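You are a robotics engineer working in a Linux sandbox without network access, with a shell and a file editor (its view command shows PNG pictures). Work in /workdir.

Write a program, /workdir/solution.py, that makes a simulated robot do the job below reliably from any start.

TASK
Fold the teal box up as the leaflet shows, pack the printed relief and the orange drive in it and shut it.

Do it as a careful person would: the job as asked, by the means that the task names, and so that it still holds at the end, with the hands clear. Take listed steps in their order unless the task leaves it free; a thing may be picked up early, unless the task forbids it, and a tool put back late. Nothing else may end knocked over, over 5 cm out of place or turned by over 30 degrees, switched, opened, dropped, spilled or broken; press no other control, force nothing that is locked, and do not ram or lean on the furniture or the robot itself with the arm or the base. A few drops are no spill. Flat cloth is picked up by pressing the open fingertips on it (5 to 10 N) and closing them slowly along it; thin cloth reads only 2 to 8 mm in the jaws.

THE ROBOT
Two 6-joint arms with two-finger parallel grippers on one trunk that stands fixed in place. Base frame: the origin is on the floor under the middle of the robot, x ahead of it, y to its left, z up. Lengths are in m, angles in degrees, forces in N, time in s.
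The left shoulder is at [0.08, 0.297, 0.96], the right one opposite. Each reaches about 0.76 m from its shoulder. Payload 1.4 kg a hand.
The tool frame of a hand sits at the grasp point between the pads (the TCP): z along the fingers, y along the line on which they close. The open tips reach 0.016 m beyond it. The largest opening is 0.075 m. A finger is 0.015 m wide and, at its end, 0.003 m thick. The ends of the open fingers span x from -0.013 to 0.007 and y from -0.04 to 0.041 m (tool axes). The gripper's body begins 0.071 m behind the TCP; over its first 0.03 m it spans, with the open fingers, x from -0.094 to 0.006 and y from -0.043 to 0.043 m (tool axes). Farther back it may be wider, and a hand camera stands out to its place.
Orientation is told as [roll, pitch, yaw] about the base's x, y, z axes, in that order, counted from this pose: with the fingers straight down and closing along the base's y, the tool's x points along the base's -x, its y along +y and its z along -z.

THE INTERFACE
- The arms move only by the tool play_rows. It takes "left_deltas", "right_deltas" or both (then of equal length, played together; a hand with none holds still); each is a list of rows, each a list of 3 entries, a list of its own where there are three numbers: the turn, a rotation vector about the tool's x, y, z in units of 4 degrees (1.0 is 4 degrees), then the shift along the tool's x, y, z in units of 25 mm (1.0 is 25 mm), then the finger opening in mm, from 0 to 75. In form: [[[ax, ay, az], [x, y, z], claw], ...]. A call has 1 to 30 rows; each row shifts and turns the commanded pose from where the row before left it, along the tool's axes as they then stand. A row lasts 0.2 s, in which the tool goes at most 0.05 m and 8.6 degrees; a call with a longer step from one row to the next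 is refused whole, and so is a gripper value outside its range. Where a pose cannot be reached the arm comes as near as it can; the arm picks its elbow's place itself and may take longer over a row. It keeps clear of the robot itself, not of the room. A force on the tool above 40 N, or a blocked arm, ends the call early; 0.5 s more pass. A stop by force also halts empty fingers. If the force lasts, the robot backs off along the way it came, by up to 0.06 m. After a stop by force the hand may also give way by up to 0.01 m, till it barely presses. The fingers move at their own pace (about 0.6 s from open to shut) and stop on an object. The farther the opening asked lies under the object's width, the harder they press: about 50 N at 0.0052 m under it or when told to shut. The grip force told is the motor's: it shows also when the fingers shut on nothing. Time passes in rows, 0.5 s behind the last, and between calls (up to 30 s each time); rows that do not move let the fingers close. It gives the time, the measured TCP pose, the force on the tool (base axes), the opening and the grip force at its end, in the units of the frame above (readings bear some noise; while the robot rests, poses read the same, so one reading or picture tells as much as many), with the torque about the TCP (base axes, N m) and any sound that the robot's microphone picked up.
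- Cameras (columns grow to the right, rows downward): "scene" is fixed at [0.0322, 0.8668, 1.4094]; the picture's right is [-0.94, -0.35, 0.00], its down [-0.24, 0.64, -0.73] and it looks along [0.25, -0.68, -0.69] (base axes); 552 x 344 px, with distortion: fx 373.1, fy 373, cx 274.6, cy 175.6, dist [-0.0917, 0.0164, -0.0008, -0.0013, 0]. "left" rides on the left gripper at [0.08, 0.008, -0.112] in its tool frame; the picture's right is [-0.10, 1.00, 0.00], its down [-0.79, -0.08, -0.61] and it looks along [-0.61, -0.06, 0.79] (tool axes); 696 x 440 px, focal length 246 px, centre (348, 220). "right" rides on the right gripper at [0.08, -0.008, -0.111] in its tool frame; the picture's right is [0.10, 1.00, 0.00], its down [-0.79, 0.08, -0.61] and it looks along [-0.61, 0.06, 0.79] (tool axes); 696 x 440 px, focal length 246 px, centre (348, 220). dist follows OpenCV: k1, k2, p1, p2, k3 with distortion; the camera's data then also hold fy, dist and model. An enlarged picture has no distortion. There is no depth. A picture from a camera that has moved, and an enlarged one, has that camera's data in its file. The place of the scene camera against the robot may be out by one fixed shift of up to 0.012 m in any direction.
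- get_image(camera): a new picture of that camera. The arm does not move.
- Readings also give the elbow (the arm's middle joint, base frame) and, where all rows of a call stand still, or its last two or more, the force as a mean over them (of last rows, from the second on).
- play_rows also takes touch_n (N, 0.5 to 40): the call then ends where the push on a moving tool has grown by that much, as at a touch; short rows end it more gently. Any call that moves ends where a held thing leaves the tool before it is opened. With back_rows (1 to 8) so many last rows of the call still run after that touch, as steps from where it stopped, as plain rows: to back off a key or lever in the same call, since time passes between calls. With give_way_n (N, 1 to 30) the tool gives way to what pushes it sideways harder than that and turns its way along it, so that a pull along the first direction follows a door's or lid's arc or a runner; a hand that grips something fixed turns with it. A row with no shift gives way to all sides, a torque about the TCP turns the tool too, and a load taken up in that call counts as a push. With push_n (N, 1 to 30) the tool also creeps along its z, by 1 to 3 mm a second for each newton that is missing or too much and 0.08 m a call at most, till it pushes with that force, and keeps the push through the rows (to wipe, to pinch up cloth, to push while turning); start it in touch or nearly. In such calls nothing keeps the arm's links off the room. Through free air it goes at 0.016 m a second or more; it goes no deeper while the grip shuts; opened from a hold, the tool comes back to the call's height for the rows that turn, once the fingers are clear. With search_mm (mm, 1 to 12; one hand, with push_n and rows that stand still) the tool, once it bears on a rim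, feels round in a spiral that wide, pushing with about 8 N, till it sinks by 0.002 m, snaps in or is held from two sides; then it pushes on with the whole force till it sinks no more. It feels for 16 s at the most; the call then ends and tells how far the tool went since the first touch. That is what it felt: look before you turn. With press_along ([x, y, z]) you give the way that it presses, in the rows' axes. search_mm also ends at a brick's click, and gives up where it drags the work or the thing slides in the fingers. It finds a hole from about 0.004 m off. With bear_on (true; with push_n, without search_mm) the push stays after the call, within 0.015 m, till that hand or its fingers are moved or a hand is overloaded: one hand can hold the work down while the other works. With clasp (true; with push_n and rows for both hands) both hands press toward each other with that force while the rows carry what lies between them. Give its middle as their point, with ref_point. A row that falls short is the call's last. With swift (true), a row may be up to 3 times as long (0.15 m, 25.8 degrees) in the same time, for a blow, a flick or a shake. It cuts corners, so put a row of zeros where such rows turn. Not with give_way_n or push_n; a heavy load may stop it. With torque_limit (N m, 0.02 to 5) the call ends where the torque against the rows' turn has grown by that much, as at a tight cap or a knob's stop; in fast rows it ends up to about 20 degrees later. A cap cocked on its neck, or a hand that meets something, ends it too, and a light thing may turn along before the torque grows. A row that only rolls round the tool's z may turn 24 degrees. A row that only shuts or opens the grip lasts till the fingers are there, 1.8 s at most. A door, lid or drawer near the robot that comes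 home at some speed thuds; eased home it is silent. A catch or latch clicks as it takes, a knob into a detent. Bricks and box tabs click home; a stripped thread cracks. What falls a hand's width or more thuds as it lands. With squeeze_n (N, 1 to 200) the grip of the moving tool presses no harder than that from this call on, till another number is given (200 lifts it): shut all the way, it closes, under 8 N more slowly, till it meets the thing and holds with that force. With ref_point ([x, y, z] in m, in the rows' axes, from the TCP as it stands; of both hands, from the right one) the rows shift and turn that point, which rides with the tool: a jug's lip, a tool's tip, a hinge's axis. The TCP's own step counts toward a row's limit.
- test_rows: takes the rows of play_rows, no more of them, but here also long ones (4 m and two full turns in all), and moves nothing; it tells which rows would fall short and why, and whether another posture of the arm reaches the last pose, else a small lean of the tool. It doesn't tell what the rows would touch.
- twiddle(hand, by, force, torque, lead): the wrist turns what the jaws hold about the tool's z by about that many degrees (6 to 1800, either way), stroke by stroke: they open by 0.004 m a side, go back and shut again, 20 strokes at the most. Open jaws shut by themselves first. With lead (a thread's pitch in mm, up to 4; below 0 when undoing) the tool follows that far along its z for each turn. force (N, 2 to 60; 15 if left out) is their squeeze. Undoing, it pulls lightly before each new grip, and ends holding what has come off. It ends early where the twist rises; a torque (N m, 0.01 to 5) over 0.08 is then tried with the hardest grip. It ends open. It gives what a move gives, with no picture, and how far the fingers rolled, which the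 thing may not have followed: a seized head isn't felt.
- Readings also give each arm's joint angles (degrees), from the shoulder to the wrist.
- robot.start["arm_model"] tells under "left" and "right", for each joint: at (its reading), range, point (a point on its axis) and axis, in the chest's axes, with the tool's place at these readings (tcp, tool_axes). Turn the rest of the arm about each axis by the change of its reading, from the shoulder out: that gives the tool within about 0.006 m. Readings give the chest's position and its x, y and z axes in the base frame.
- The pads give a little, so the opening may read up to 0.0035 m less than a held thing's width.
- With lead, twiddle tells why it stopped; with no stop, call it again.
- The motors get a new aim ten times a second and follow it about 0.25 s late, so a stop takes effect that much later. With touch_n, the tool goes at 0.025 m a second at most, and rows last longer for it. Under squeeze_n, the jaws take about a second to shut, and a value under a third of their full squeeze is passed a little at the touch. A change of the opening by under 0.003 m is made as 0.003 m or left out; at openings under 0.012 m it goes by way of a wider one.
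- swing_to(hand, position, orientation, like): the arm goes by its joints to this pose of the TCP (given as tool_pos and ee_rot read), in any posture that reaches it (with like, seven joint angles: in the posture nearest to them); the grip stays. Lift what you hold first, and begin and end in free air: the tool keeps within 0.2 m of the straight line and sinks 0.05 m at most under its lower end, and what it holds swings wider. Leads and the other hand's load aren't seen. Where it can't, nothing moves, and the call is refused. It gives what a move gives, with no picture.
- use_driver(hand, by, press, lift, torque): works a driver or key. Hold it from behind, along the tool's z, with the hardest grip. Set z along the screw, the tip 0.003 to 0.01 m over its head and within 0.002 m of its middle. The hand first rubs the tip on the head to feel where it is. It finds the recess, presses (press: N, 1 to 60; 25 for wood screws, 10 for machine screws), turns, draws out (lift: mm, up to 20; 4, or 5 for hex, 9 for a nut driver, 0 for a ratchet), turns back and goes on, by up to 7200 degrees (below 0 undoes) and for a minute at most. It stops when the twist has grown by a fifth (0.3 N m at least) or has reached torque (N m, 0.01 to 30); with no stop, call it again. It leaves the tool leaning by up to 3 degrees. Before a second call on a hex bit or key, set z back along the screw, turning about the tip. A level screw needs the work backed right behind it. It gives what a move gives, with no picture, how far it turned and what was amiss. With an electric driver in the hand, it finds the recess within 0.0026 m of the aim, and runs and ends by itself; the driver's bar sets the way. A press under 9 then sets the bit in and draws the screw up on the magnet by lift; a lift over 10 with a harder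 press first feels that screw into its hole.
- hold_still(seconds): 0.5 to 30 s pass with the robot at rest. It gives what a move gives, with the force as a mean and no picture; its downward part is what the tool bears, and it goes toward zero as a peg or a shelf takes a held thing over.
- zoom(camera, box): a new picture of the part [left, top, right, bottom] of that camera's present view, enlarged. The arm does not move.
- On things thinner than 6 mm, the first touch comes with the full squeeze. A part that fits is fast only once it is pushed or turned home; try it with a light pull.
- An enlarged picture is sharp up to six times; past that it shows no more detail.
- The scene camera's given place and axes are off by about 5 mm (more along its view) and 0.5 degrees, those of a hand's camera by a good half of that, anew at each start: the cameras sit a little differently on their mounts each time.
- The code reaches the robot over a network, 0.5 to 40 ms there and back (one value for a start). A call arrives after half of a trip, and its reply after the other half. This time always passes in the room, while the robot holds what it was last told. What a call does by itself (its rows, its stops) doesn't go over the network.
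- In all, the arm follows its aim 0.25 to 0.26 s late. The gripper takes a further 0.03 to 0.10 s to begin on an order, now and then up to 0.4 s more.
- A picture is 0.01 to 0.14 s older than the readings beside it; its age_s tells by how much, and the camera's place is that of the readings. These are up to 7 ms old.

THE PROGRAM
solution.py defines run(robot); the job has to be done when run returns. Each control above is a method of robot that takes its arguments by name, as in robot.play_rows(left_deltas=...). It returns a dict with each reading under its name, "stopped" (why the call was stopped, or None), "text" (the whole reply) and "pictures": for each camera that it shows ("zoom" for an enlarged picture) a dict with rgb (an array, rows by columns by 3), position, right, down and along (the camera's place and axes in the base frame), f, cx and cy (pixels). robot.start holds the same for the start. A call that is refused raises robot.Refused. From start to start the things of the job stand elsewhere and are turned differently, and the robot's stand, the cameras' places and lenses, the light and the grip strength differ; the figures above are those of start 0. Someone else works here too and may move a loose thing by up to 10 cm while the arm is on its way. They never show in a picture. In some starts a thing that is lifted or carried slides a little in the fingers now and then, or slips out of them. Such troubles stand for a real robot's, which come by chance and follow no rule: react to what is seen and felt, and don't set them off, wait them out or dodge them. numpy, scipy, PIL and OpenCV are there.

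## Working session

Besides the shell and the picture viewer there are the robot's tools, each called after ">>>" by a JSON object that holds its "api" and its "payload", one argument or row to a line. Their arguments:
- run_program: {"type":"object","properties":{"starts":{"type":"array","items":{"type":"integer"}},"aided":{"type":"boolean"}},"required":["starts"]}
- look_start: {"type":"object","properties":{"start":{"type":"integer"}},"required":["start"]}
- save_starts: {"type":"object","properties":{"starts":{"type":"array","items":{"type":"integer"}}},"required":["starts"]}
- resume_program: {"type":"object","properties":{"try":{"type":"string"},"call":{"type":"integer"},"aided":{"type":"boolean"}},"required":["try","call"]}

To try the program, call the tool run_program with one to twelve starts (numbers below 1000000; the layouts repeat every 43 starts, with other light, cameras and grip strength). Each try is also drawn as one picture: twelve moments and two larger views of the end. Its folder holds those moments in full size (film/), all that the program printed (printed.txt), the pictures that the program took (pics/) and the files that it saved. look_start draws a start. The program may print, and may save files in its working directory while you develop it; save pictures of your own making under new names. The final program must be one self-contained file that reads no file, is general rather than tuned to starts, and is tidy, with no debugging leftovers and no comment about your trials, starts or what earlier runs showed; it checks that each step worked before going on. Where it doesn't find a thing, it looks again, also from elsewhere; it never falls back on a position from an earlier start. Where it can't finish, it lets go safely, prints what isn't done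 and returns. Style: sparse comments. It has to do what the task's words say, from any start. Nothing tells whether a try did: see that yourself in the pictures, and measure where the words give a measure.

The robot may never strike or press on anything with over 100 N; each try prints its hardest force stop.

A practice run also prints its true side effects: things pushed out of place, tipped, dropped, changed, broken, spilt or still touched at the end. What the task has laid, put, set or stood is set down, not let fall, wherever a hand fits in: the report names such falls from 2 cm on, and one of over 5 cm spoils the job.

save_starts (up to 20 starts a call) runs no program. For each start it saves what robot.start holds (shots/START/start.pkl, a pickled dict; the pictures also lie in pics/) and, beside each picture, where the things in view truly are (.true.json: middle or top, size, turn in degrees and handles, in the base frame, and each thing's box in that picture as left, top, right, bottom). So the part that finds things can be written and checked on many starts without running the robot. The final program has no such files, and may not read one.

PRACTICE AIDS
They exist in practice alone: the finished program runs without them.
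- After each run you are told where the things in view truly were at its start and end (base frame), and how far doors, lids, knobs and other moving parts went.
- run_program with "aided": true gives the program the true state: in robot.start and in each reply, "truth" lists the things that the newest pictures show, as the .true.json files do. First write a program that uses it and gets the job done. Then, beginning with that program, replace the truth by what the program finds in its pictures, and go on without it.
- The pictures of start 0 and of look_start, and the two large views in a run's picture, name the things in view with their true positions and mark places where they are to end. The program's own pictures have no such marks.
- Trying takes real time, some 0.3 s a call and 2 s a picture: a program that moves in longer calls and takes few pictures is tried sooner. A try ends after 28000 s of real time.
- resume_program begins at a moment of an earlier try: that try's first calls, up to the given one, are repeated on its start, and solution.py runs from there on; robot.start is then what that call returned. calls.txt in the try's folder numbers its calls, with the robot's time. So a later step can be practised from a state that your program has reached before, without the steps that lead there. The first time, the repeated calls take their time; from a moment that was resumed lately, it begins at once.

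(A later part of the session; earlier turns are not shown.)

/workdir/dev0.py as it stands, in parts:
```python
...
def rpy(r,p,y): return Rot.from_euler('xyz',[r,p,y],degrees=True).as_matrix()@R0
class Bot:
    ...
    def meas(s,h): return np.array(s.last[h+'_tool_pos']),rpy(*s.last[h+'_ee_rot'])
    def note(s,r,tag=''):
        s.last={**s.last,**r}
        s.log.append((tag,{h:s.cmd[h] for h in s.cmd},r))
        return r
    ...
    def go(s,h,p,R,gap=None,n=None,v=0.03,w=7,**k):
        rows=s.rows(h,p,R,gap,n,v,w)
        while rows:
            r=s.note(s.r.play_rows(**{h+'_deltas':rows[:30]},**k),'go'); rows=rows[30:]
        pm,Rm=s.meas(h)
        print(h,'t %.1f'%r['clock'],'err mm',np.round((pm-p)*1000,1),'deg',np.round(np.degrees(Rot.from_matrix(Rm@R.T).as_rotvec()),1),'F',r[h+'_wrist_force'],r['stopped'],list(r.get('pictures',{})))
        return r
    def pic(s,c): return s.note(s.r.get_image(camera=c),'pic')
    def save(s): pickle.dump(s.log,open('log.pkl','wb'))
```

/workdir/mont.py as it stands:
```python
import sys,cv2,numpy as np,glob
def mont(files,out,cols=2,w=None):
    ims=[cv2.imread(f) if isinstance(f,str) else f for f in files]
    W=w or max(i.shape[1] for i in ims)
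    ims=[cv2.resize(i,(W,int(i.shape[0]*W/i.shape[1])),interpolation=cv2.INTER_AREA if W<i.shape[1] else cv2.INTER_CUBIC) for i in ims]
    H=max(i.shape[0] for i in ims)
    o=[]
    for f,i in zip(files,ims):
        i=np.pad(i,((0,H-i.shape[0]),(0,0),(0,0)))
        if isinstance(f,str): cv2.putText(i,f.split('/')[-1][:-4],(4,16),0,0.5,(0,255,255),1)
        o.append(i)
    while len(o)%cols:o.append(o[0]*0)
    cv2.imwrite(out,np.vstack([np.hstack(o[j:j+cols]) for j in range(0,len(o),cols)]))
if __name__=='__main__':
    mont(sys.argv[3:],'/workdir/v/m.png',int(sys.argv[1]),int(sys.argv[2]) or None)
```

View /workdir/v/rect.png

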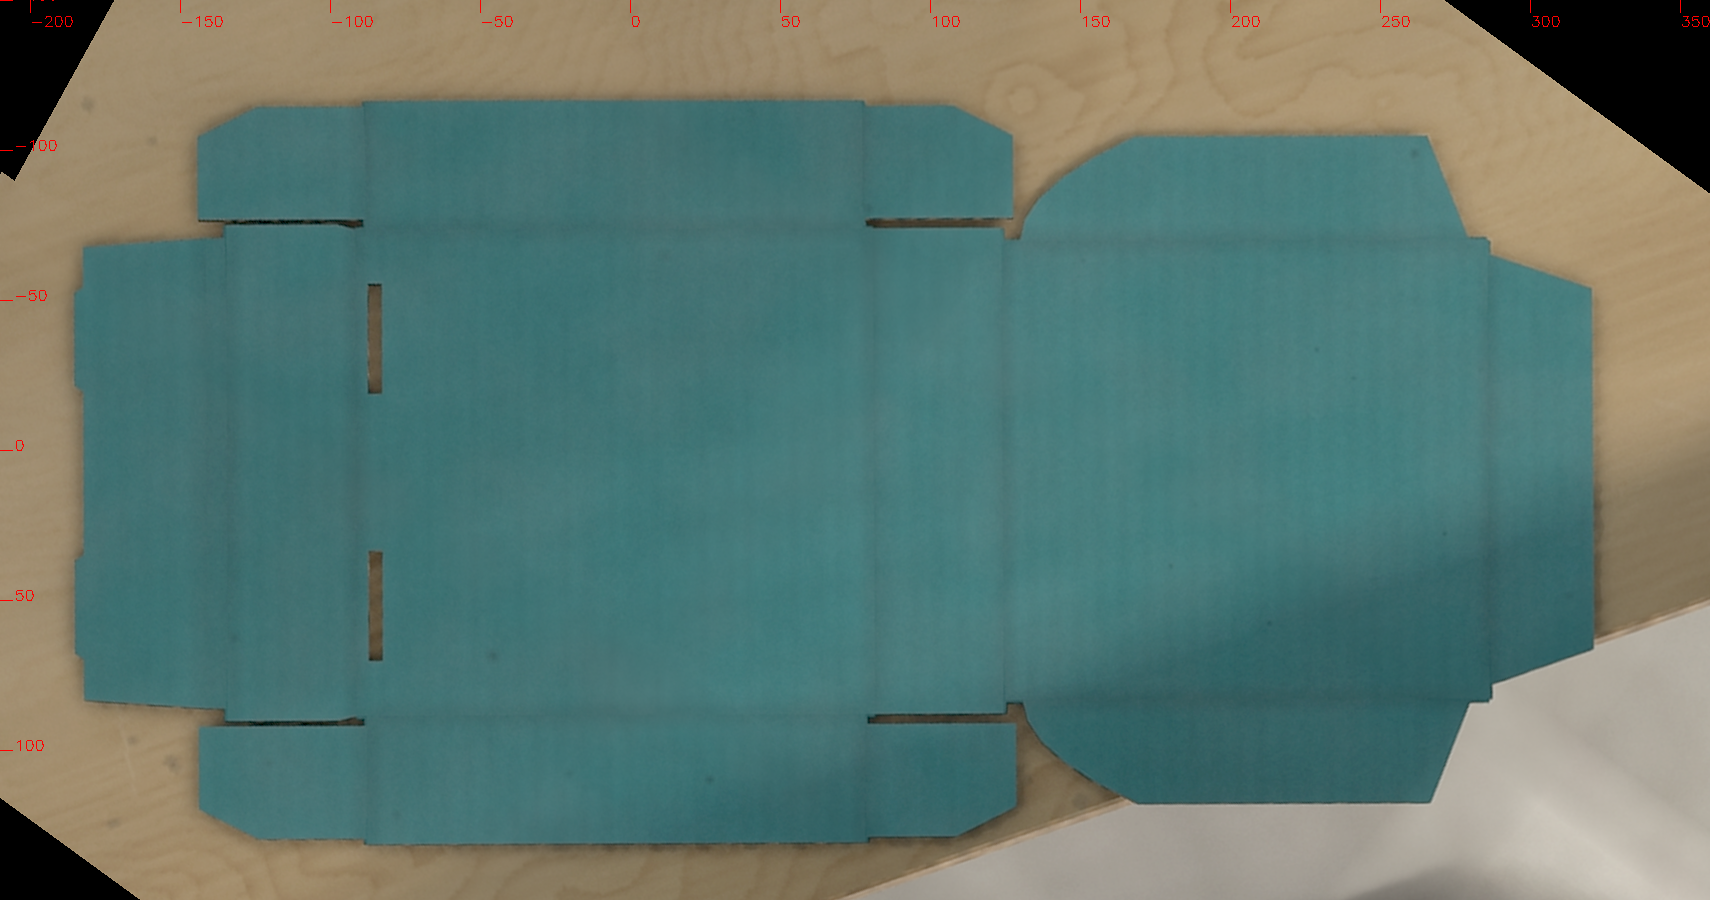

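```bash
cd /workdir
cat > solution.py <<'E'
import sys; sys.path.insert(0,'/workdir')
from dev0 import *
def run(robot):
    b=Bot(robot)
    c=robot.start['pictures']['scene']
    def shot(p,w=110):
        d=np.array(p)-c['position'];z=d@c['along']
        x=d@c['right']/z*c['f']+c['cx'];y=d@c['down']/z*c['f']+c['cy']
        b.note(robot.zoom(camera='scene',box=[int(x-w),int(y-w*.62),int(x+w),int(y+w*.62)]),'zoom')
    p=np.array([0.33,0.42,0.88])
    print(c['position'])
    d=p-c['position']; az=np.degrees(np.arctan2(d[1],d[0]))+90
    for yaw,gap in ((az,0),(az+45,0),(az+90,0),(az+90,40),(az-90,0),(az-90,75)):
        b.go('left',p,rpy(0,0,yaw),gap)
        b.go('left',p,rpy(0,0,yaw),gap,n=3)
        shot(p+[0,0,.045])
    b.save()
E
```

```text
(no output)
```

>>> {"api": "run_program", "payload": {
  "starts": [10]
}}

```text
start 10: the program ran to its end; ended at 20 s after 18 calls; force stops 0; side effects: none; picture: runs/008_start10/film.png
truly, at the start (base frame, m): teal box middle [0.447, -0.016, 0.741], turned -27.0 degrees; printed relief middle [0.389, -0.267, 0.752], turned 79.0 degrees; teal box inside top [0.448, -0.014, 0.743], turned -27.0 degrees; orange drive middle [0.628, -0.201, 0.749], turned -34.0 degrees; teal box inner wall middle [0.376, -0.157, 0.741], turned to 0.0 degrees (shut 90.0, open 0.0); teal box wall top middle [0.387, -0.135, 0.741], turned to -0.0 degrees (shut 90.0, open 0.0); teal box front wall middle [0.398, -0.113, 0.741], turned to -0.0 degrees (shut 90.0, open 0.0); teal box left front ear middle [0.306, -0.068, 0.741], turned to -0.0 degrees (shut 90.0, open 0.0); teal box right front ear middle [0.489, -0.161, 0.741], turned to -0.0 degrees (shut 90.0, open 0.0); teal box left lid wing middle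 [0.46, 0.217, 0.741], turned to 0.0 degrees (shut 90.0, open 0.0); teal box left side middle [0.355, 0.03, 0.741], turned to 0.0 degrees (shut 90.0, open 0.0); teal box right side middle [0.539, -0.062, 0.741], turned to 0.0 degrees (shut 90.0, open 0.0); teal box left back ear middle [0.404, 0.126, 0.741], turned to 0.0 degrees (shut 90.0, open 0.0); teal box lid flap middle [0.587, 0.261, 0.741], turned to 0.0 degrees (shut 90.0, open 0.0); teal box lid middle [0.542, 0.173, 0.741], turned to 0.0 degrees (shut 90.0, open 0.0); teal box back wall middle [0.496, 0.081, 0.741], turned to -0.0 degrees (shut 90.0, open 0.0)
truly, at the end (base frame, m): teal box middle [0.447, -0.016, 0.741], turned -27.0 degrees; printed relief middle [0.389, -0.267, 0.752], turned 79.0 degrees; teal box inside top [0.448, -0.014, 0.743], turned -27.0 degrees; orange drive middle [0.628, -0.201, 0.749], turned -34.0 degrees; teal box inner wall middle [0.376, -0.157, 0.741], turned to 0.0 degrees (shut 90.0, open 0.0); teal box wall top middle [0.387, -0.135, 0.741], turned to -0.0 degrees (shut 90.0, open 0.0); teal box front wall middle [0.398, -0.113, 0.741], turned to -0.0 degrees (shut 90.0, open 0.0); teal box left lid wing middle [0.46, 0.217, 0.741], turned to 0.0 degrees (shut 90.0, open 0.0); teal box left front ear middle [0.306, -0.068, 0.741], turned to -0.0 degrees (shut 90.0, open 0.0); teal box right front ear middle [0.489, -0.161, 0.741], turned to -0.0 degrees (shut 90.0, open 0.0); teal box lid flap middle [0.587, 0.261, 0.741], turned to 0.0 degrees (shut 90.0, open 0.0); teal box left back ear middle [0.404, 0.126, 0.741], turned to 0.0 degrees (shut 90.0, open 0.0); teal box lid middle [0.542, 0.173, 0.741], turned to 0.0 degrees (shut 90.0, open 0.0); teal box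 left side middle [0.355, 0.03, 0.741], turned to 0.0 degrees (shut 90.0, open 0.0); teal box right side middle [0.539, -0.062, 0.741], turned to 0.0 degrees (shut 90.0, open 0.0); teal box back wall middle [0.496, 0.081, 0.741], turned to -0.0 degrees (shut 90.0, open 0.0)
truly, parts that move: teal box inner wall turns from 90 (shut) to 0 (open) degrees: 0 at the start, 0 to 0 on the way, 0 at the end; teal box wall top turns from 90 (shut) to 0 (open) degrees: -0 at the start, -0 to -0 on the way, -0 at the end; teal box front wall turns from 90 (shut) to 0 (open) degrees: -0 at the start, -0 to -0 on the way, -0 at the end; teal box left front ear turns from 90 (shut) to 0 (open) degrees: -0 at the start, -0 to -0 on the way, -0 at the end; teal box right front ear turns from 90 (shut) to 0 (open) degrees: -0 at the start, -0 to -0 on the way, -0 at the end; teal box left lid wing turns from 90 (shut) to 0 (open) degrees: 0 at the start, 0 to 0 on the way, 0 at the end; teal box left side turns from 90 (shut) to 0 (open) degrees: 0 at the start, 0 to 0 on the way, 0 at the end; teal box right side turns from 90 (shut) to 0 (open) degrees: 0 at the start, 0 to 0 on the way, 0 at the end
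[0.2091 0.8777 1.0372]
left t 1.1 err mm [0.2 1.  1.8] deg [ 0.4 -0.4 -0.4] F [-0.3, 0.0, -0.4] None []
left t 2.3 err mm [0.1 1.2 1.9] deg [ 0.4 -0.4 -0.4] F [-0.2, 0.1, 0.5] None []
left t 4.2 err mm [ 0.8 -0.4 -0.4] deg [ 0.1  0.2 -0.5] F [-1.7, 0.2, 0.0] None []
left t 5.3 err mm [ 0.5  0.2 -0.2] deg [ 0.1  0.2 -0.3] F [0.0, -0.3, 0.2] None []
left t 7.3 err mm [ 0.8  0.1 -1. ] deg [ 0.   0.2 -0.4] F [0.5, 0.1, -0.2] None []
left t 8.4 err mm [ 0.8  0.  -1. ] deg [ 0.   0.2 -0.4] F [-0.9, 0.3, 0.4] None []
left t 9.6 err mm [ 0.6  0.1 -1. ] deg [ 0.   0.3 -0.3] F [-0.3, 0.4, -0.5] None []
left t 10.7 err mm [ 0.6  0.1 -1. ] deg [ 0.   0.3 -0.3] F [0.2, -0.3, -0.9] None []
left t 16.5 err mm [-1.4  1.  -1.2] deg [-0.   0.1  0.7] F [-2.0, -0.4, 0.7] None []
left t 17.6 err mm [-1.3  0.3 -1. ] deg [0.  0.2 0.5] F [0.2, 0.6, -0.2] None []
left t 18.8 err mm [-1.3  0.2 -0.6] deg [0.  0.2 0.4] F [0.6, 0.0, -0.1] None []
left t 19.9 err mm [-1.2  0.1 -0.6] deg [0.  0.2 0.4] F [-0.7, 0.6, 0.5] None []
```

```bash
cd /workdir; python3 -c "
import cv2,glob,numpy as np
from mont import mont
ims=[(255*(cv2.imread(f)/255)**0.45).astype('u1') for f in sorted(glob.glob('runs/008_start10/pics/*zoom.png'))]
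mont(ims,'v/m.png',2,820)"
```

```text
(no output)
```

View /workdir/v/m.png

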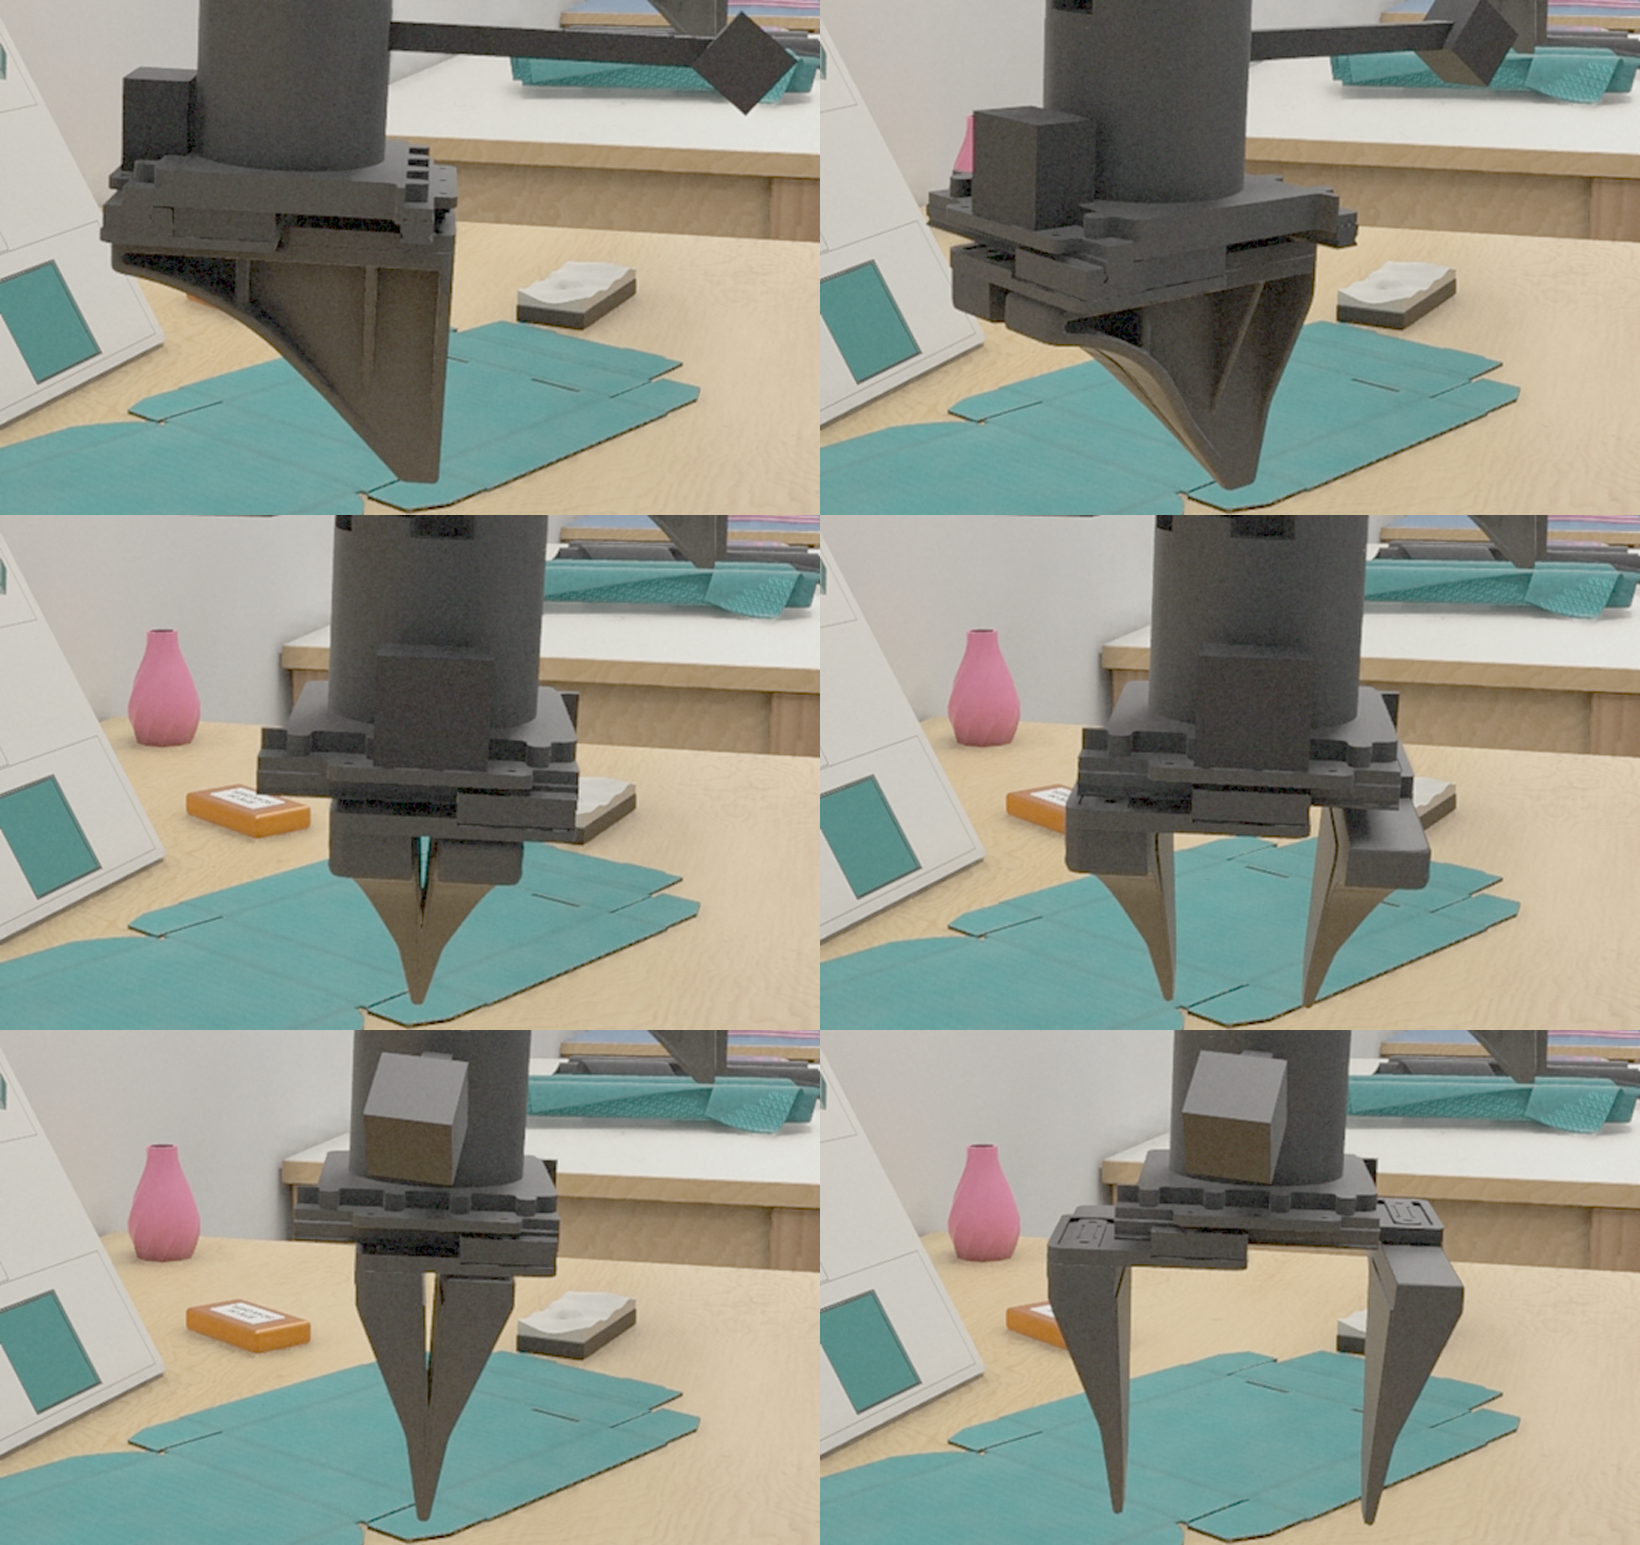

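```bash
cd /workdir
cat > kin.py <<'E'
import numpy as np
from scipy.spatial.transform import Rotation as Rot
R0=np.diag([-1.,1,-1])
def rpy(r,p,y): return Rot.from_euler('xyz',[r,p,y],degrees=True).as_matrix()@R0
def pose(p,R):
    T=np.eye(4);T[:3,:3]=R;T[:3,3]=p;return T
def rot(axis,a):
    x,y,z=axis;K=np.array([[0,-z,y],[z,0,-x],[-y,x,0]])
    return np.eye(3)+np.sin(a)*K+(1-np.cos(a))*K@K
J=[0,1,3,4,5,6]
class Kin:
    def __init__(s,start,h):
        m=start['arm_model'][h];C=np.array(start['chest axes']).T;c=np.array(start['chest position'])
        s.at=np.radians(m['at'])[J];s.rng=np.radians(m['range'])[J]
        s.pt=np.array(m['point'])[J]@C.T+c
        a=np.array(m['axis'])[J]@C.T;s.ax=a/np.linalg.norm(a,axis=1)[:,None]
        s.T=pose(C@m['tcp']+c,Rot.from_matrix(C@np.array(m['tool_axes']).T).as_matrix())
    def fk(s,q,full=False):
        R=np.eye(3);t=np.zeros(3);P=[];A=[]
        for i in range(6):
            P.append(R@s.pt[i]+t);A.append(R@s.ax[i])
            Ri=rot(s.ax[i],q[i]-s.at[i]);t=t+R@(s.pt[i]-Ri@s.pt[i]);R=R@Ri
        T=pose(t,R)@s.T
        return (T,np.array(P),np.array(A)) if full else T
    def ik(s,T,q):
        q=q.copy()
        for it in range(60):
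            F,P,A=s.fk(q,True)
            e=np.r_[T[:3,3]-F[:3,3],0.2*Rot.from_matrix(T[:3,:3]@F[:3,:3].T).as_rotvec()]
            if np.linalg.norm(e)<1e-5: break
            Jm=np.vstack([np.cross(A,F[:3,3]-P).T,0.2*A.T])
            d=np.linalg.solve(Jm.T@Jm+1e-5*np.eye(6),Jm.T@e)
            q=np.clip(q+d*min(1,0.4/np.abs(d).max()),s.rng[:,0],s.rng[:,1])
        return q,np.linalg.norm(e)
E
cat > solution.py <<'E'
import sys; sys.path.insert(0,'/workdir')
from dev0 import *
from kin import *
def run(robot):
    b=Bot(robot)
    box=[t for t in robot.start['truth'] if t['name']=='teal box'][0]
    c=np.array(box['centre'])
    rng=np.random.default_rng(1)
    for h,sg in(('left',1),('right',-1)):
        K=Kin(robot.start,h); q=K.at
        home=b.cmd[h]
        cam=robot.start['pictures'][h]; pm,Rm=b.meas(h)
        cp=Rm.T@(cam['position']-pm); ca=Rm.T@cam['along']; cd=Rm.T@cam['down']
        poses=[]
        while len(poses)<22:
            p=np.array([rng.uniform(.25,.45),c[1]+rng.uniform(-.15,.15),rng.uniform(.82,.95)])
            az=np.degrees(np.arctan2(p[1]-sg*.3,p[0]-.06))
            R=rpy(rng.uniform(-35,35),rng.uniform(-35,10),az+rng.uniform(-80,80))
            qq,e=K.ik(pose(p,R),K.at)
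            if e>1e-3 or (np.minimum(qq-K.rng[:,0],K.rng[:,1]-qq)<0.1).any(): continue
            d=c-(p+R@cp); d/=np.linalg.norm(d)
            look=R@(ca-0.3*cd); look/=np.linalg.norm(look)
            if d@look<0.9: continue
            if (p+R@[-.094,0,-.07])[0]>0.52: continue
            poses.append((p,R,qq))
        poses.sort(key=lambda t:t[2][5])
        for p,R,qq in poses:
            b.go(h,p,R,75 ,v=0.04,w=8)
            b.go(h,p,R,75,n=1)
            b.pic(h)
        b.go(h,[0.25,sg*.42,0.97],rpy(0,0,0))
    pickle.dump(robot.start,open('start.pkl','wb'))
    b.save()
E
sed -i "s/^        print(h,'t %.1f'/        if n==1: print(h,'t %.1f'/" dev0.py
```

```text
(no output)
```

>>> {"api": "run_program", "payload": {
  "starts": [13,5,30],
  "aided": true
}}

```text
start 13: the program ran to its end; ended at 108 s after 134 calls; force stops 0; side effects: none; picture: runs/009_start13/film.png
truly, at the start (base frame, m): teal box middle [0.419, 0.055, 0.741], turned -10.0 degrees; printed relief middle [0.403, -0.168, 0.752], turned 171.0 degrees; teal box inside top [0.419, 0.056, 0.743], turned -10.0 degrees; orange drive middle [0.538, -0.239, 0.749], turned 114.0 degrees; teal box left side middle [0.317, 0.073, 0.741], turned to 0.0 degrees (shut 90.0, open 0.0); teal box left back ear middle [0.337, 0.179, 0.741], turned to 0.0 degrees (shut 90.0, open 0.0); teal box left front ear middle [0.298, -0.035, 0.741], turned to -0.0 degrees (shut 90.0, open 0.0); teal box back wall middle [0.438, 0.161, 0.741], turned to -0.0 degrees (shut 90.0, open 0.0); teal box front wall middle [0.399, -0.052, 0.741], turned to -0.0 degrees (shut 90.0, open 0.0); teal box wall top middle [0.395, -0.076, 0.741], turned to 0.0 degrees (shut 90.0, open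 0.0); teal box inner wall middle [0.39, -0.1, 0.741], turned to 0.0 degrees (shut 90.0, open 0.0); teal box right side middle [0.52, 0.036, 0.741], turned to 0.0 degrees (shut 90.0, open 0.0); teal box left lid wing middle [0.365, 0.282, 0.741], turned to 0.0 degrees (shut 90.0, open 0.0); teal box right back ear middle [0.539, 0.142, 0.741], turned to 0.0 degrees (shut 90.0, open 0.0); teal box lid middle [0.457, 0.262, 0.741], turned to 0.0 degrees (shut 90.0, open 0.0); teal box right front ear middle [0.5, -0.072, 0.741], turned to -0.0 degrees (shut 90.0, open 0.0)
truly, at the end (base frame, m): teal box middle [0.419, 0.055, 0.741], turned -10.0 degrees; printed relief middle [0.403, -0.168, 0.752], turned 171.0 degrees; teal box inside top [0.419, 0.056, 0.743], turned -10.0 degrees; orange drive middle [0.538, -0.239, 0.749], turned 114.0 degrees; teal box left lid wing middle [0.365, 0.282, 0.741], turned to 0.0 degrees (shut 90.0, open 0.0); teal box lid flap middle [0.475, 0.359, 0.741], turned to 0.0 degrees (shut 90.0, open 0.0); teal box left back ear middle [0.337, 0.179, 0.741], turned to 0.0 degrees (shut 90.0, open 0.0); teal box lid middle [0.457, 0.262, 0.741], turned to 0.0 degrees (shut 90.0, open 0.0); teal box back wall middle [0.438, 0.161, 0.741], turned to -0.0 degrees (shut 90.0, open 0.0); teal box right lid wing middle [0.549, 0.248, 0.741], turned to 0.0 degrees (shut 90.0, open 0.0); teal box inner wall middle [0.39, -0.1, 0.741], turned to 0.0 degrees (shut 90.0, open 0.0); teal box left side middle [0.317, 0.073, 0.741], turned to 0.0 degrees (shut 90.0, open 0.0); teal box wall top middle [0.395, -0.076, 0.741], turned to 0.0 degrees (shut 90.0, open 0.0); teal box left front ear middle [0.298, -0.035, 0.741], turned to -0.0 degrees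 (shut 90.0, open 0.0)
truly, parts that move: teal box left side turns from 90 (shut) to 0 (open) degrees: 0 at the start, 0 to 0 on the way, 0 at the end; teal box left back ear turns from 90 (shut) to 0 (open) degrees: 0 at the start, 0 to 0 on the way, 0 at the end; teal box left front ear turns from 90 (shut) to 0 (open) degrees: -0 at the start, -0 to -0 on the way, -0 at the end; teal box back wall turns from 90 (shut) to 0 (open) degrees: -0 at the start, -0 to -0 on the way, -0 at the end; teal box front wall turns from 90 (shut) to 0 (open) degrees: -0 at the start, -0 to -0 on the way, -0 at the end; teal box wall top turns from 90 (shut) to 0 (open) degrees: 0 at the start, 0 to 0 on the way, 0 at the end; teal box inner wall turns from 90 (shut) to 0 (open) degrees: 0 at the start, 0 to 0 on the way, 0 at the end; teal box right side turns from 90 (shut) to 0 (open) degrees: 0 at the start, 0 to 0 on the way, 0 at the end
.  -0.5] F [1.1, 0.4, -1.0] None []
left t 38.2 err mm [2.7 0.5 2. ] deg [-0.3  0.1 -0.2] F [-0.3, 0.8, -0.3] None []
left t 41.1 err mm [ 0.3 -0.  -1.3] deg [ 0.6  0.3 -0.3] F [0.8, -0.7, 0.5] None []
left t 43.1 err mm [ 4.6 -2.7  0.5] deg [-0.2 -0.  -0.4] F [0.5, -0.6, 0.1] None []
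left t 45.2 err mm [ 1.2  3.4 -0.1] deg [ 0.1 -0.4 -0.1] F [-0.3, 1.5, -0.1] None []
left t 47.1 err mm [ 0.3  1.5 -0.6] deg [-0.1  0.1 -0.1] F [-1.2, 0.4, 0.2] None []
left t 48.8 err mm [-0.4 -1.3 -3.4] deg [ 0.3  0.5 -0.2] F [-0.1, 1.5, -0.4] None []
left t 50.8 err mm [-1.8  0.4  0.1] deg [ 0.1 -0.2 -0.7] F [0.0, 1.2, 0.0] None []
right t 58.8 err mm [-0.1 -0.8  2.8] deg [ 0.1  0.1 -0.2] F [-1.2, -0.8, -0.5] None []
right t 61.5 err mm [-1.6  1.2 -2.4] deg [-0.4  0.2  0.1] F [0.1, 0.7, -0.2] None []
right t 64.2 err mm [-1.4 -0.6 -1.1] deg [-0.2 -0.3 -0.1] F [-1.1, 0.3, -0.5] None []
right t 66.1 err mm [ 3.1 -0.6  0.7] deg [ 0.4 -0.4  0.1] F [-0.3, -1.2, 0.1] None []
right t 68.4 err mm [-2.9  0.8 -2.4] deg [-0.2  0.3  0.2] F [1.6, 1.0, -0.3] None []
right t 70.3 err mm [ 0.3 -1.   1.5] deg [-0.2 -0.2  0.2] F [0.2, -0.2, -0.6] None []
right t 72.1 err mm [-2.2 -2.5 -0.9] deg [-0.   0.4  0.1] F [0.7, -0.2, 0.0] None []
right t 74.0 err mm [-2.5 -2.9  0.4] deg [ 0.2 -0.1 -0.1] F [-0.5, -0.6, -0.7] None []
right t 75.9 err mm [-3.   1.4 -2.1] deg [-0.2  0.4  0.2] F [0.5, 0.8, 0.5] None []
right t 78.8 err mm [-1.1  0.9  1.1] deg [-0.2 -0.4  0.1] F [-0.3, 0.0, 0.3] None []
right t 81.6 err mm [-0.5  0.7 -0.6] deg [0.3 0.1 0.1] F [-0.4, -0.7, -0.4] None []
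right t 83.7 err mm [-0.7 -0.6 -2.6] deg [-0.6 -0.1  0. ] F [0.7, -0.2, -0.8] None []
right t 86.1 err mm [-3.   1.7 -0.1] deg [ 0.  -0.7  0.2] F [-0.7, 0.1, -0.4] None []
right t 88.2 err mm [-0.7 -0.8 -3.4] deg [-0.3  0.3  0.3] F [-0.3, 0.8, -0.4] None []
right t 90.0 err mm [ 0.2  0.2 -1.1] deg [-0.4  0.   0.2] F [0.8, 0.2, -0.7] None []
right t 91.7 err mm [-1.2 -0.7 -2.6] deg [-0.4  0.3  0.3] F [0.1, 0.2, 0.7] None []
right t 93.6 err mm [-1.8 -3.1  2.7] deg [0.1 0.  0.1] F [-0.9, -0.7, 0.2] None []
right t 95.7 err mm [ 1.1 -0.6 -1.2] deg [-0.2 -0.2 -0. ] F [-0.1, 0.2, 0.4] None []
right t 97.8 err mm [ 0.4 -1.4  2. ] deg [0.  0.1 0.3] F [1.4, 0.1, -0.3] None []
right t 99.9 err mm [-0.2 -2.  -1.7] deg [-0.2 -0.2  0.1] F [-1.4, -1.1, 0.3] None []
right t 102.0 err mm [ 1.3 -3.   0.7] deg [ 0.1  0.1 -0.1] F [-0.6, -0.6, 0.5] None []
right t 104.0 err mm [ 2.4 -1.3  1.8] deg [ 0.2 -0.   0.1] F [0.4, -1.3, -0.1] None []

start 5: the program ran to its end; ended at 106 s after 134 calls; force stops 0; side effects: none; picture: runs/009_start5/film.png
truly, at the start (base frame, m): teal box middle [0.492, 0.023, 0.741], turned -3.0 degrees; printed relief middle [0.367, -0.213, 0.752], turned 2.0 degrees; teal box inside top [0.492, 0.024, 0.743], turned -3.0 degrees; orange drive middle [0.572, -0.335, 0.749], turned 17.0 degrees; teal box left back ear middle [0.394, 0.136, 0.741], turned to 0.0 degrees (shut 90.0, open 0.0); teal box left side middle [0.389, 0.028, 0.741], turned to 0.0 degrees (shut 90.0, open 0.0); teal box left lid wing middle [0.409, 0.241, 0.741], turned to 0.0 degrees (shut 90.0, open 0.0); teal box back wall middle [0.497, 0.131, 0.741], turned to -0.0 degrees (shut 90.0, open 0.0); teal box left front ear middle [0.383, -0.082, 0.741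], turned to -0.0 degrees (shut 90.0, open 0.0); teal box lid middle [0.502, 0.234, 0.741], turned to 0.0 degrees (shut 90.0, open 0.0); teal box front wall middle [0.486, -0.085, 0.741], turned to -0.0 degrees (shut 90.0, open 0.0); teal box wall top middle [0.485, -0.11, 0.741], turned to 0.0 degrees (shut 90.0, open 0.0); teal box inner wall middle [0.483, -0.135, 0.741], turned to 0.0 degrees (shut 90.0, open 0.0); teal box right back ear middle [0.6, 0.125, 0.741], turned to 0.0 degrees (shut 90.0, open 0.0); teal box right side middle [0.595, 0.017, 0.741], turned to 0.0 degrees (shut 90.0, open 0.0); teal box lid flap middle [0.508, 0.332, 0.741], turned to 0.0 degrees (shut 90.0, open 0.0)
truly, at the end (base frame, m): teal box middle [0.492, 0.023, 0.741], turned -3.0 degrees; printed relief middle [0.367, -0.213, 0.752], turned 2.0 degrees; teal box inside top [0.492, 0.024, 0.743], turned -3.0 degrees; orange drive middle [0.572, -0.335, 0.749], turned 17.0 degrees; teal box left lid wing middle [0.409, 0.241, 0.741], turned to 0.0 degrees (shut 90.0, open 0.0); teal box lid flap middle [0.508, 0.332, 0.741], turned to 0.0 degrees (shut 90.0, open 0.0); teal box lid middle [0.502, 0.234, 0.741], turned to 0.0 degrees (shut 90.0, open 0.0); teal box left back ear middle [0.394, 0.136, 0.741], turned to 0.0 degrees (shut 90.0, open 0.0); teal box left front ear middle [0.383, -0.082, 0.741], turned to -0.0 degrees (shut 90.0, open 0.0); teal box inner wall middle [0.483, -0.135, 0.741], turned to 0.0 degrees (shut 90.0, open 0.0); teal box back wall middle [0.497, 0.131, 0.741], turned to -0.0 degrees (shut 90.0, open 0.0); teal box wall top middle [0.485, -0.11, 0.741], turned to 0.0 degrees (shut 90.0, open 0.0)
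truly, parts that move: teal box left back ear turns from 90 (shut) to 0 (open) degrees: 0 at the start, 0 to 0 on the way, 0 at the end; teal box left side turns from 90 (shut) to 0 (open) degrees: 0 at the start, 0 to 0 on the way, 0 at the end; teal box left lid wing turns from 90 (shut) to 0 (open) degrees: 0 at the start, 0 to 0 on the way, 0 at the end; teal box back wall turns from 90 (shut) to 0 (open) degrees: -0 at the start, -0 to -0 on the way, -0 at the end; teal box left front ear turns from 90 (shut) to 0 (open) degrees: -0 at the start, -0 to -0 on the way, -0 at the end; teal box lid turns from 90 (shut) to 0 (open) degrees: 0 at the start, 0 to 0 on the way, 0 at the end; teal box front wall turns from 90 (shut) to 0 (open) degrees: -0 at the start, -0 to -0 on the way, -0 at the end; teal box wall top turns from 90 (shut) to 0 (open) degrees: 0 at the start, 0 to 0 on the way, 0 at the end
8  0.6] deg [-0.3  0.  -0.1] F [-0.7, 1.0, -0.4] None []
left t 35.9 err mm [ 0.1  0.5 -2.6] deg [ 0.7 -0.  -0.3] F [1.2, 0.8, -0.9] None []
left t 37.9 err mm [-0.9  1.5 -0.4] deg [-0.  -0.4 -0.4] F [-0.4, 0.5, -0.1] None []
left t 40.0 err mm [-0.5  0.5 -3. ] deg [-0.1  0.3 -0.1] F [0.0, 0.2, 0.0] None []
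left t 41.6 err mm [-3.2  0.5 -1.4] deg [ 0.   0.4 -0.7] F [-0.4, -0.2, 0.3] None []
left t 44.0 err mm [-1.3  0.1  0.7] deg [ 0.1 -0.2 -0.1] F [-0.7, 0.1, -0.6] None []
left t 45.9 err mm [ 0.1 -1.1  2.5] deg [-0.4 -0.2 -0.3] F [-0.1, 0.2, 0.3] None []
left t 47.5 err mm [-2.4  1.1 -0.6] deg [-0.3  0.2 -0.2] F [0.3, 1.1, -1.1] None []
right t 56.1 err mm [-1.  -1.7  1.3] deg [ 0.6 -0.  -0.6] F [-0.7, -0.5, 1.2] None []
right t 58.4 err mm [-0.9 -0.6 -2.1] deg [-0.5  0.1  0.5] F [0.3, 0.8, -0.4] None []
right t 60.4 err mm [ 2.4 -1.4  0.6] deg [-0.1 -0.1  0.1] F [0.3, 0.1, 0.3] None []
right t 62.6 err mm [-1.8 -1.9  3.3] deg [ 0.2 -0.1  0.3] F [-0.9, -1.4, -0.3] None []
right t 64.7 err mm [-0.5 -0.3  1.7] deg [0.2 0.3 0.1] F [-0.5, -1.4, 0.0] None []
right t 66.9 err mm [0.8 0.3 0.6] deg [-0.2 -0.1  0.5] F [0.4, -0.2, -0.5] None []
right t 69.2 err mm [-1.8 -2.5  1.6] deg [-0.1 -0.1  0.3] F [-0.5, -0.5, -0.4] None []
right t 71.2 err mm [ 1.  -0.3 -0.6] deg [-0.2  0.1  0.1] F [-0.2, 0.2, 0.6] None []
right t 73.2 err mm [0.3 0.7 0.2] deg [-0.7  0.2  0.2] F [0.0, 1.1, 0.4] None []
right t 74.9 err mm [-0.9  0.3  0.5] deg [ 0.1 -0.   0.1] F [0.3, -0.8, 0.4] None []
right t 77.8 err mm [-0.5  0.4 -0.7] deg [-0.1 -0.   0.3] F [0.5, 0.2, 0.4] None []
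right t 80.3 err mm [0.1 0.1 1.1] deg [0.1 0.1 0.1] F [0.9, 0.1, 0.3] None []
right t 82.1 err mm [ 0.1  0.1 -3.5] deg [-0.1  0.8  0.3] F [-0.2, 0.5, 0.3] None []
right t 83.9 err mm [ 0.6 -1.6  0.4] deg [-0.1 -0.3  0.1] F [-1.0, -1.1, 0.4] None []
right t 86.8 err mm [-0.5  0.4  2.3] deg [-0.1 -0.3  0.3] F [-0.8, -0.3, -0.2] None []
right t 89.0 err mm [-0.7  2.6  0.6] deg [0.1 0.1 0.4] F [0.2, 0.8, -0.5] None []
right t 91.1 err mm [-1.  -0.7  1.3] deg [0.1 0.2 0.1] F [0.5, -1.2, -0.6] None []
right t 93.1 err mm [0.5 0.9 1.1] deg [0.4 0.3 0.2] F [0.4, 0.3, -1.5] None []
right t 95.9 err mm [-0.2 -0.2  1.4] deg [-0.3 -0.4  0.1] F [0.1, -0.8, -0.4] None []
right t 98.2 err mm [ 0.8  1.4 -0.5] deg [0.1 0.  0.2] F [0.5, -0.2, 0.8] None []
right t 100.2 err mm [-0.   0.2 -1.8] deg [-0.3  0.   0.2] F [-0.4, 0.8, -0.8] None []
right t 102.2 err mm [-1.3 -1.6  1. ] deg [ 0.2  0.3 -0.3] F [-1.3, -0.5, -0.4] None []

start 30: the program ran to its end; ended at 107 s after 134 calls; force stops 0; side effects: none; picture: runs/009_start30/film.png
truly, at the start (base frame, m): teal box middle [0.46, 0.065, 0.741], turned -7.0 degrees; printed relief middle [0.402, -0.216, 0.752], turned 104.0 degrees; teal box inside top [0.46, 0.067, 0.743], turned -7.0 degrees; orange drive middle [0.54, -0.227, 0.749], turned 104.0 degrees; teal box left side middle [0.357, 0.078, 0.741], turned to 0.0 degrees (shut 90.0, open 0.0); teal box left front ear middle [0.343, -0.031, 0.741], turned to -0.0 degrees (shut 90.0, open 0.0); teal box left back ear middle [0.372, 0.185, 0.741], turned to 0.0 degrees (shut 90.0, open 0.0); teal box front wall middle [0.446, -0.042, 0.741], turned to -0.0 degrees (shut 90.0, open 0.0); teal box back wall middle [0.474, 0.172, 0.741], turned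 to -0.0 degrees (shut 90.0, open 0.0); teal box wall top middle [0.442, -0.067, 0.741], turned to 0.0 degrees (shut 90.0, open 0.0); teal box left lid wing middle [0.395, 0.29, 0.741], turned to 0.0 degrees (shut 90.0, open 0.0); teal box inner wall middle [0.439, -0.091, 0.741], turned to 0.0 degrees (shut 90.0, open 0.0); teal box lid middle [0.487, 0.275, 0.741], turned to 0.0 degrees (shut 90.0, open 0.0); teal box right side middle [0.562, 0.052, 0.741], turned to 0.0 degrees (shut 90.0, open 0.0); teal box right front ear middle [0.548, -0.058, 0.741], turned to -0.0 degrees (shut 90.0, open 0.0); teal box right back ear middle [0.576, 0.159, 0.741], turned to 0.0 degrees (shut 90.0, open 0.0)
truly, at the end (base frame, m): teal box middle [0.46, 0.065, 0.741], turned -7.0 degrees; printed relief middle [0.402, -0.216, 0.752], turned 104.0 degrees; teal box inside top [0.46, 0.067, 0.743], turned -7.0 degrees; orange drive middle [0.54, -0.227, 0.749], turned 104.0 degrees; teal box left lid wing middle [0.395, 0.29, 0.741], turned to 0.0 degrees (shut 90.0, open 0.0); teal box lid flap middle [0.5, 0.372, 0.741], turned to 0.0 degrees (shut 90.0, open 0.0); teal box left back ear middle [0.372, 0.185, 0.741], turned to 0.0 degrees (shut 90.0, open 0.0); teal box lid middle [0.487, 0.275, 0.741], turned to 0.0 degrees (shut 90.0, open 0.0); teal box back wall middle [0.474, 0.172, 0.741], turned to -0.0 degrees (shut 90.0, open 0.0); teal box left side middle [0.357, 0.078, 0.741], turned to 0.0 degrees (shut 90.0, open 0.0); teal box right lid wing middle [0.58, 0.265, 0.741], turned to 0.0 degrees (shut 90.0, open 0.0); teal box inner wall middle [0.439, -0.091, 0.741], turned to 0.0 degrees (shut 90.0, open 0.0)
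truly, parts that move: teal box left side turns from 90 (shut) to 0 (open) degrees: 0 at the start, 0 to 0 on the way, 0 at the end; teal box left front ear turns from 90 (shut) to 0 (open) degrees: -0 at the start, -0 to -0 on the way, -0 at the end; teal box left back ear turns from 90 (shut) to 0 (open) degrees: 0 at the start, 0 to 0 on the way, 0 at the end; teal box front wall turns from 90 (shut) to 0 (open) degrees: -0 at the start, -0 to -0 on the way, -0 at the end; teal box back wall turns from 90 (shut) to 0 (open) degrees: -0 at the start, -0 to -0 on the way, -0 at the end; teal box wall top turns from 90 (shut) to 0 (open) degrees: 0 at the start, 0 to 0 on the way, 0 at the end; teal box left lid wing turns from 90 (shut) to 0 (open) degrees: 0 at the start, 0 to 0 on the way, 0 at the end; teal box inner wall turns from 90 (shut) to 0 (open) degrees: 0 at the start, 0 to 0 on the way, 0 at the end
0.1  0.1 -0.4] F [0.8, -0.6, 1.7] None []
left t 37.3 err mm [-0.1 -0.1  0.7] deg [-0.3  0.2 -0. ] F [0.2, 0.4, -0.2] None []
left t 40.2 err mm [-0.5 -0.7 -2.5] deg [ 0.5  0.2 -0.3] F [0.7, -0.8, -0.3] None []
left t 42.3 err mm [-0.9 -1.2 -1.3] deg [-0.2  0.6 -0.1] F [0.1, 0.3, 0.3] None []
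left t 44.2 err mm [-1.7  1.1 -0.1] deg [ 0.1 -0.  -0.3] F [-0.7, -0.1, -0.2] None []
left t 46.3 err mm [-0.7  0.8  0.7] deg [-0.3  0.1 -0.1] F [-1.1, -0.6, 0.9] None []
left t 48.2 err mm [-0.8  1.   2.2] deg [-0.4  0.2 -0.3] F [-0.2, -0.1, -0.2] None []
left t 49.9 err mm [-0.5  0.1 -2.8] deg [-0.   0.7 -0.4] F [-0.9, -0.3, -0.3] None []
right t 58.4 err mm [0.1 0.2 3.8] deg [ 0.3  0.1 -0.4] F [-0.6, -1.4, 0.0] None []
right t 60.9 err mm [-0.   0.7  0.2] deg [-0.2 -0.2  0.4] F [0.1, 0.3, 0.1] None []
right t 63.1 err mm [-2.9  1.   1.8] deg [0.2 0.1 0.5] F [-0.8, -0.3, 0.7] None []
right t 65.3 err mm [-0.9 -0.8  2.1] deg [0.5 0.3 0.1] F [0.1, -1.2, 1.3] None []
right t 68.3 err mm [ 0.   0.5 -1.8] deg [-0.2  0.1  0.1] F [-0.2, -0.4, 0.1] None []
right t 70.2 err mm [-2.1 -0.6  0.9] deg [0.3 0.2 0.3] F [-0.4, 0.1, -0.3] None []
right t 72.2 err mm [-0.9 -0.2 -1.1] deg [0.  0.3 0. ] F [-0.7, 0.2, 0.0] None []
right t 74.1 err mm [-1.5 -0.3  1.5] deg [ 0.3  0.  -0.1] F [-0.1, -0.2, 0.0] None []
right t 76.2 err mm [-3.5  1.2  2.7] deg [ 0.5 -0.1  0.2] F [-0.1, -1.1, 0.1] None []
right t 78.1 err mm [-1.2  1.8 -0.5] deg [-0.3  0.1  0.1] F [0.8, 0.3, -0.9] None []
right t 80.0 err mm [ 0.2 -0.7  1.2] deg [ 0.2 -0.2  0. ] F [-0.2, -0.5, -0.5] None []
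right t 82.1 err mm [-0.6 -0.5  1. ] deg [-0.1  0.2 -0.2] F [0.0, -0.1, -0.4] None []
right t 84.0 err mm [-1.   0.5  2.3] deg [-0.1 -0.5  0.1] F [0.1, -1.2, 0.0] None []
right t 86.9 err mm [-1.5  1.1  2.6] deg [ 0.1 -0.1  0.2] F [0.6, 0.2, -0.5] None []
right t 89.2 err mm [-0.1  1.3  2.2] deg [0.2 0.4 0.1] F [0.5, 1.3, 0.1] None []
right t 91.3 err mm [-2.2 -1.   1.4] deg [ 0.1  0.  -0. ] F [-0.1, 0.4, 0.1] None []
right t 93.6 err mm [ 0.1 -1.2  2.1] deg [ 0.1 -0.3 -0.3] F [-0.8, -0.6, 0.1] None []
right t 95.5 err mm [-0.5 -0.4 -1.1] deg [-0.2  0.3 -0.2] F [0.3, 0.1, 0.2] None []
right t 97.4 err mm [-1.4  0.9  0. ] deg [-0.1  0.3  0.3] F [-0.2, 0.6, -0.2] None []
right t 99.2 err mm [-1.6 -0.8  0.7] deg [-0.1  0.1 -0.1] F [0.0, -0.7, 0.7] None []
right t 101.5 err mm [-0.8  1.1 -0.6] deg [-0.2 -0.1 -0.3] F [-0.2, -0.5, 0.8] None []
right t 103.5 err mm [-2.6 -0.8  1.7] deg [ 0.1  0.  -0.1] F [-0.9, 0.2, 0.0] None []
```

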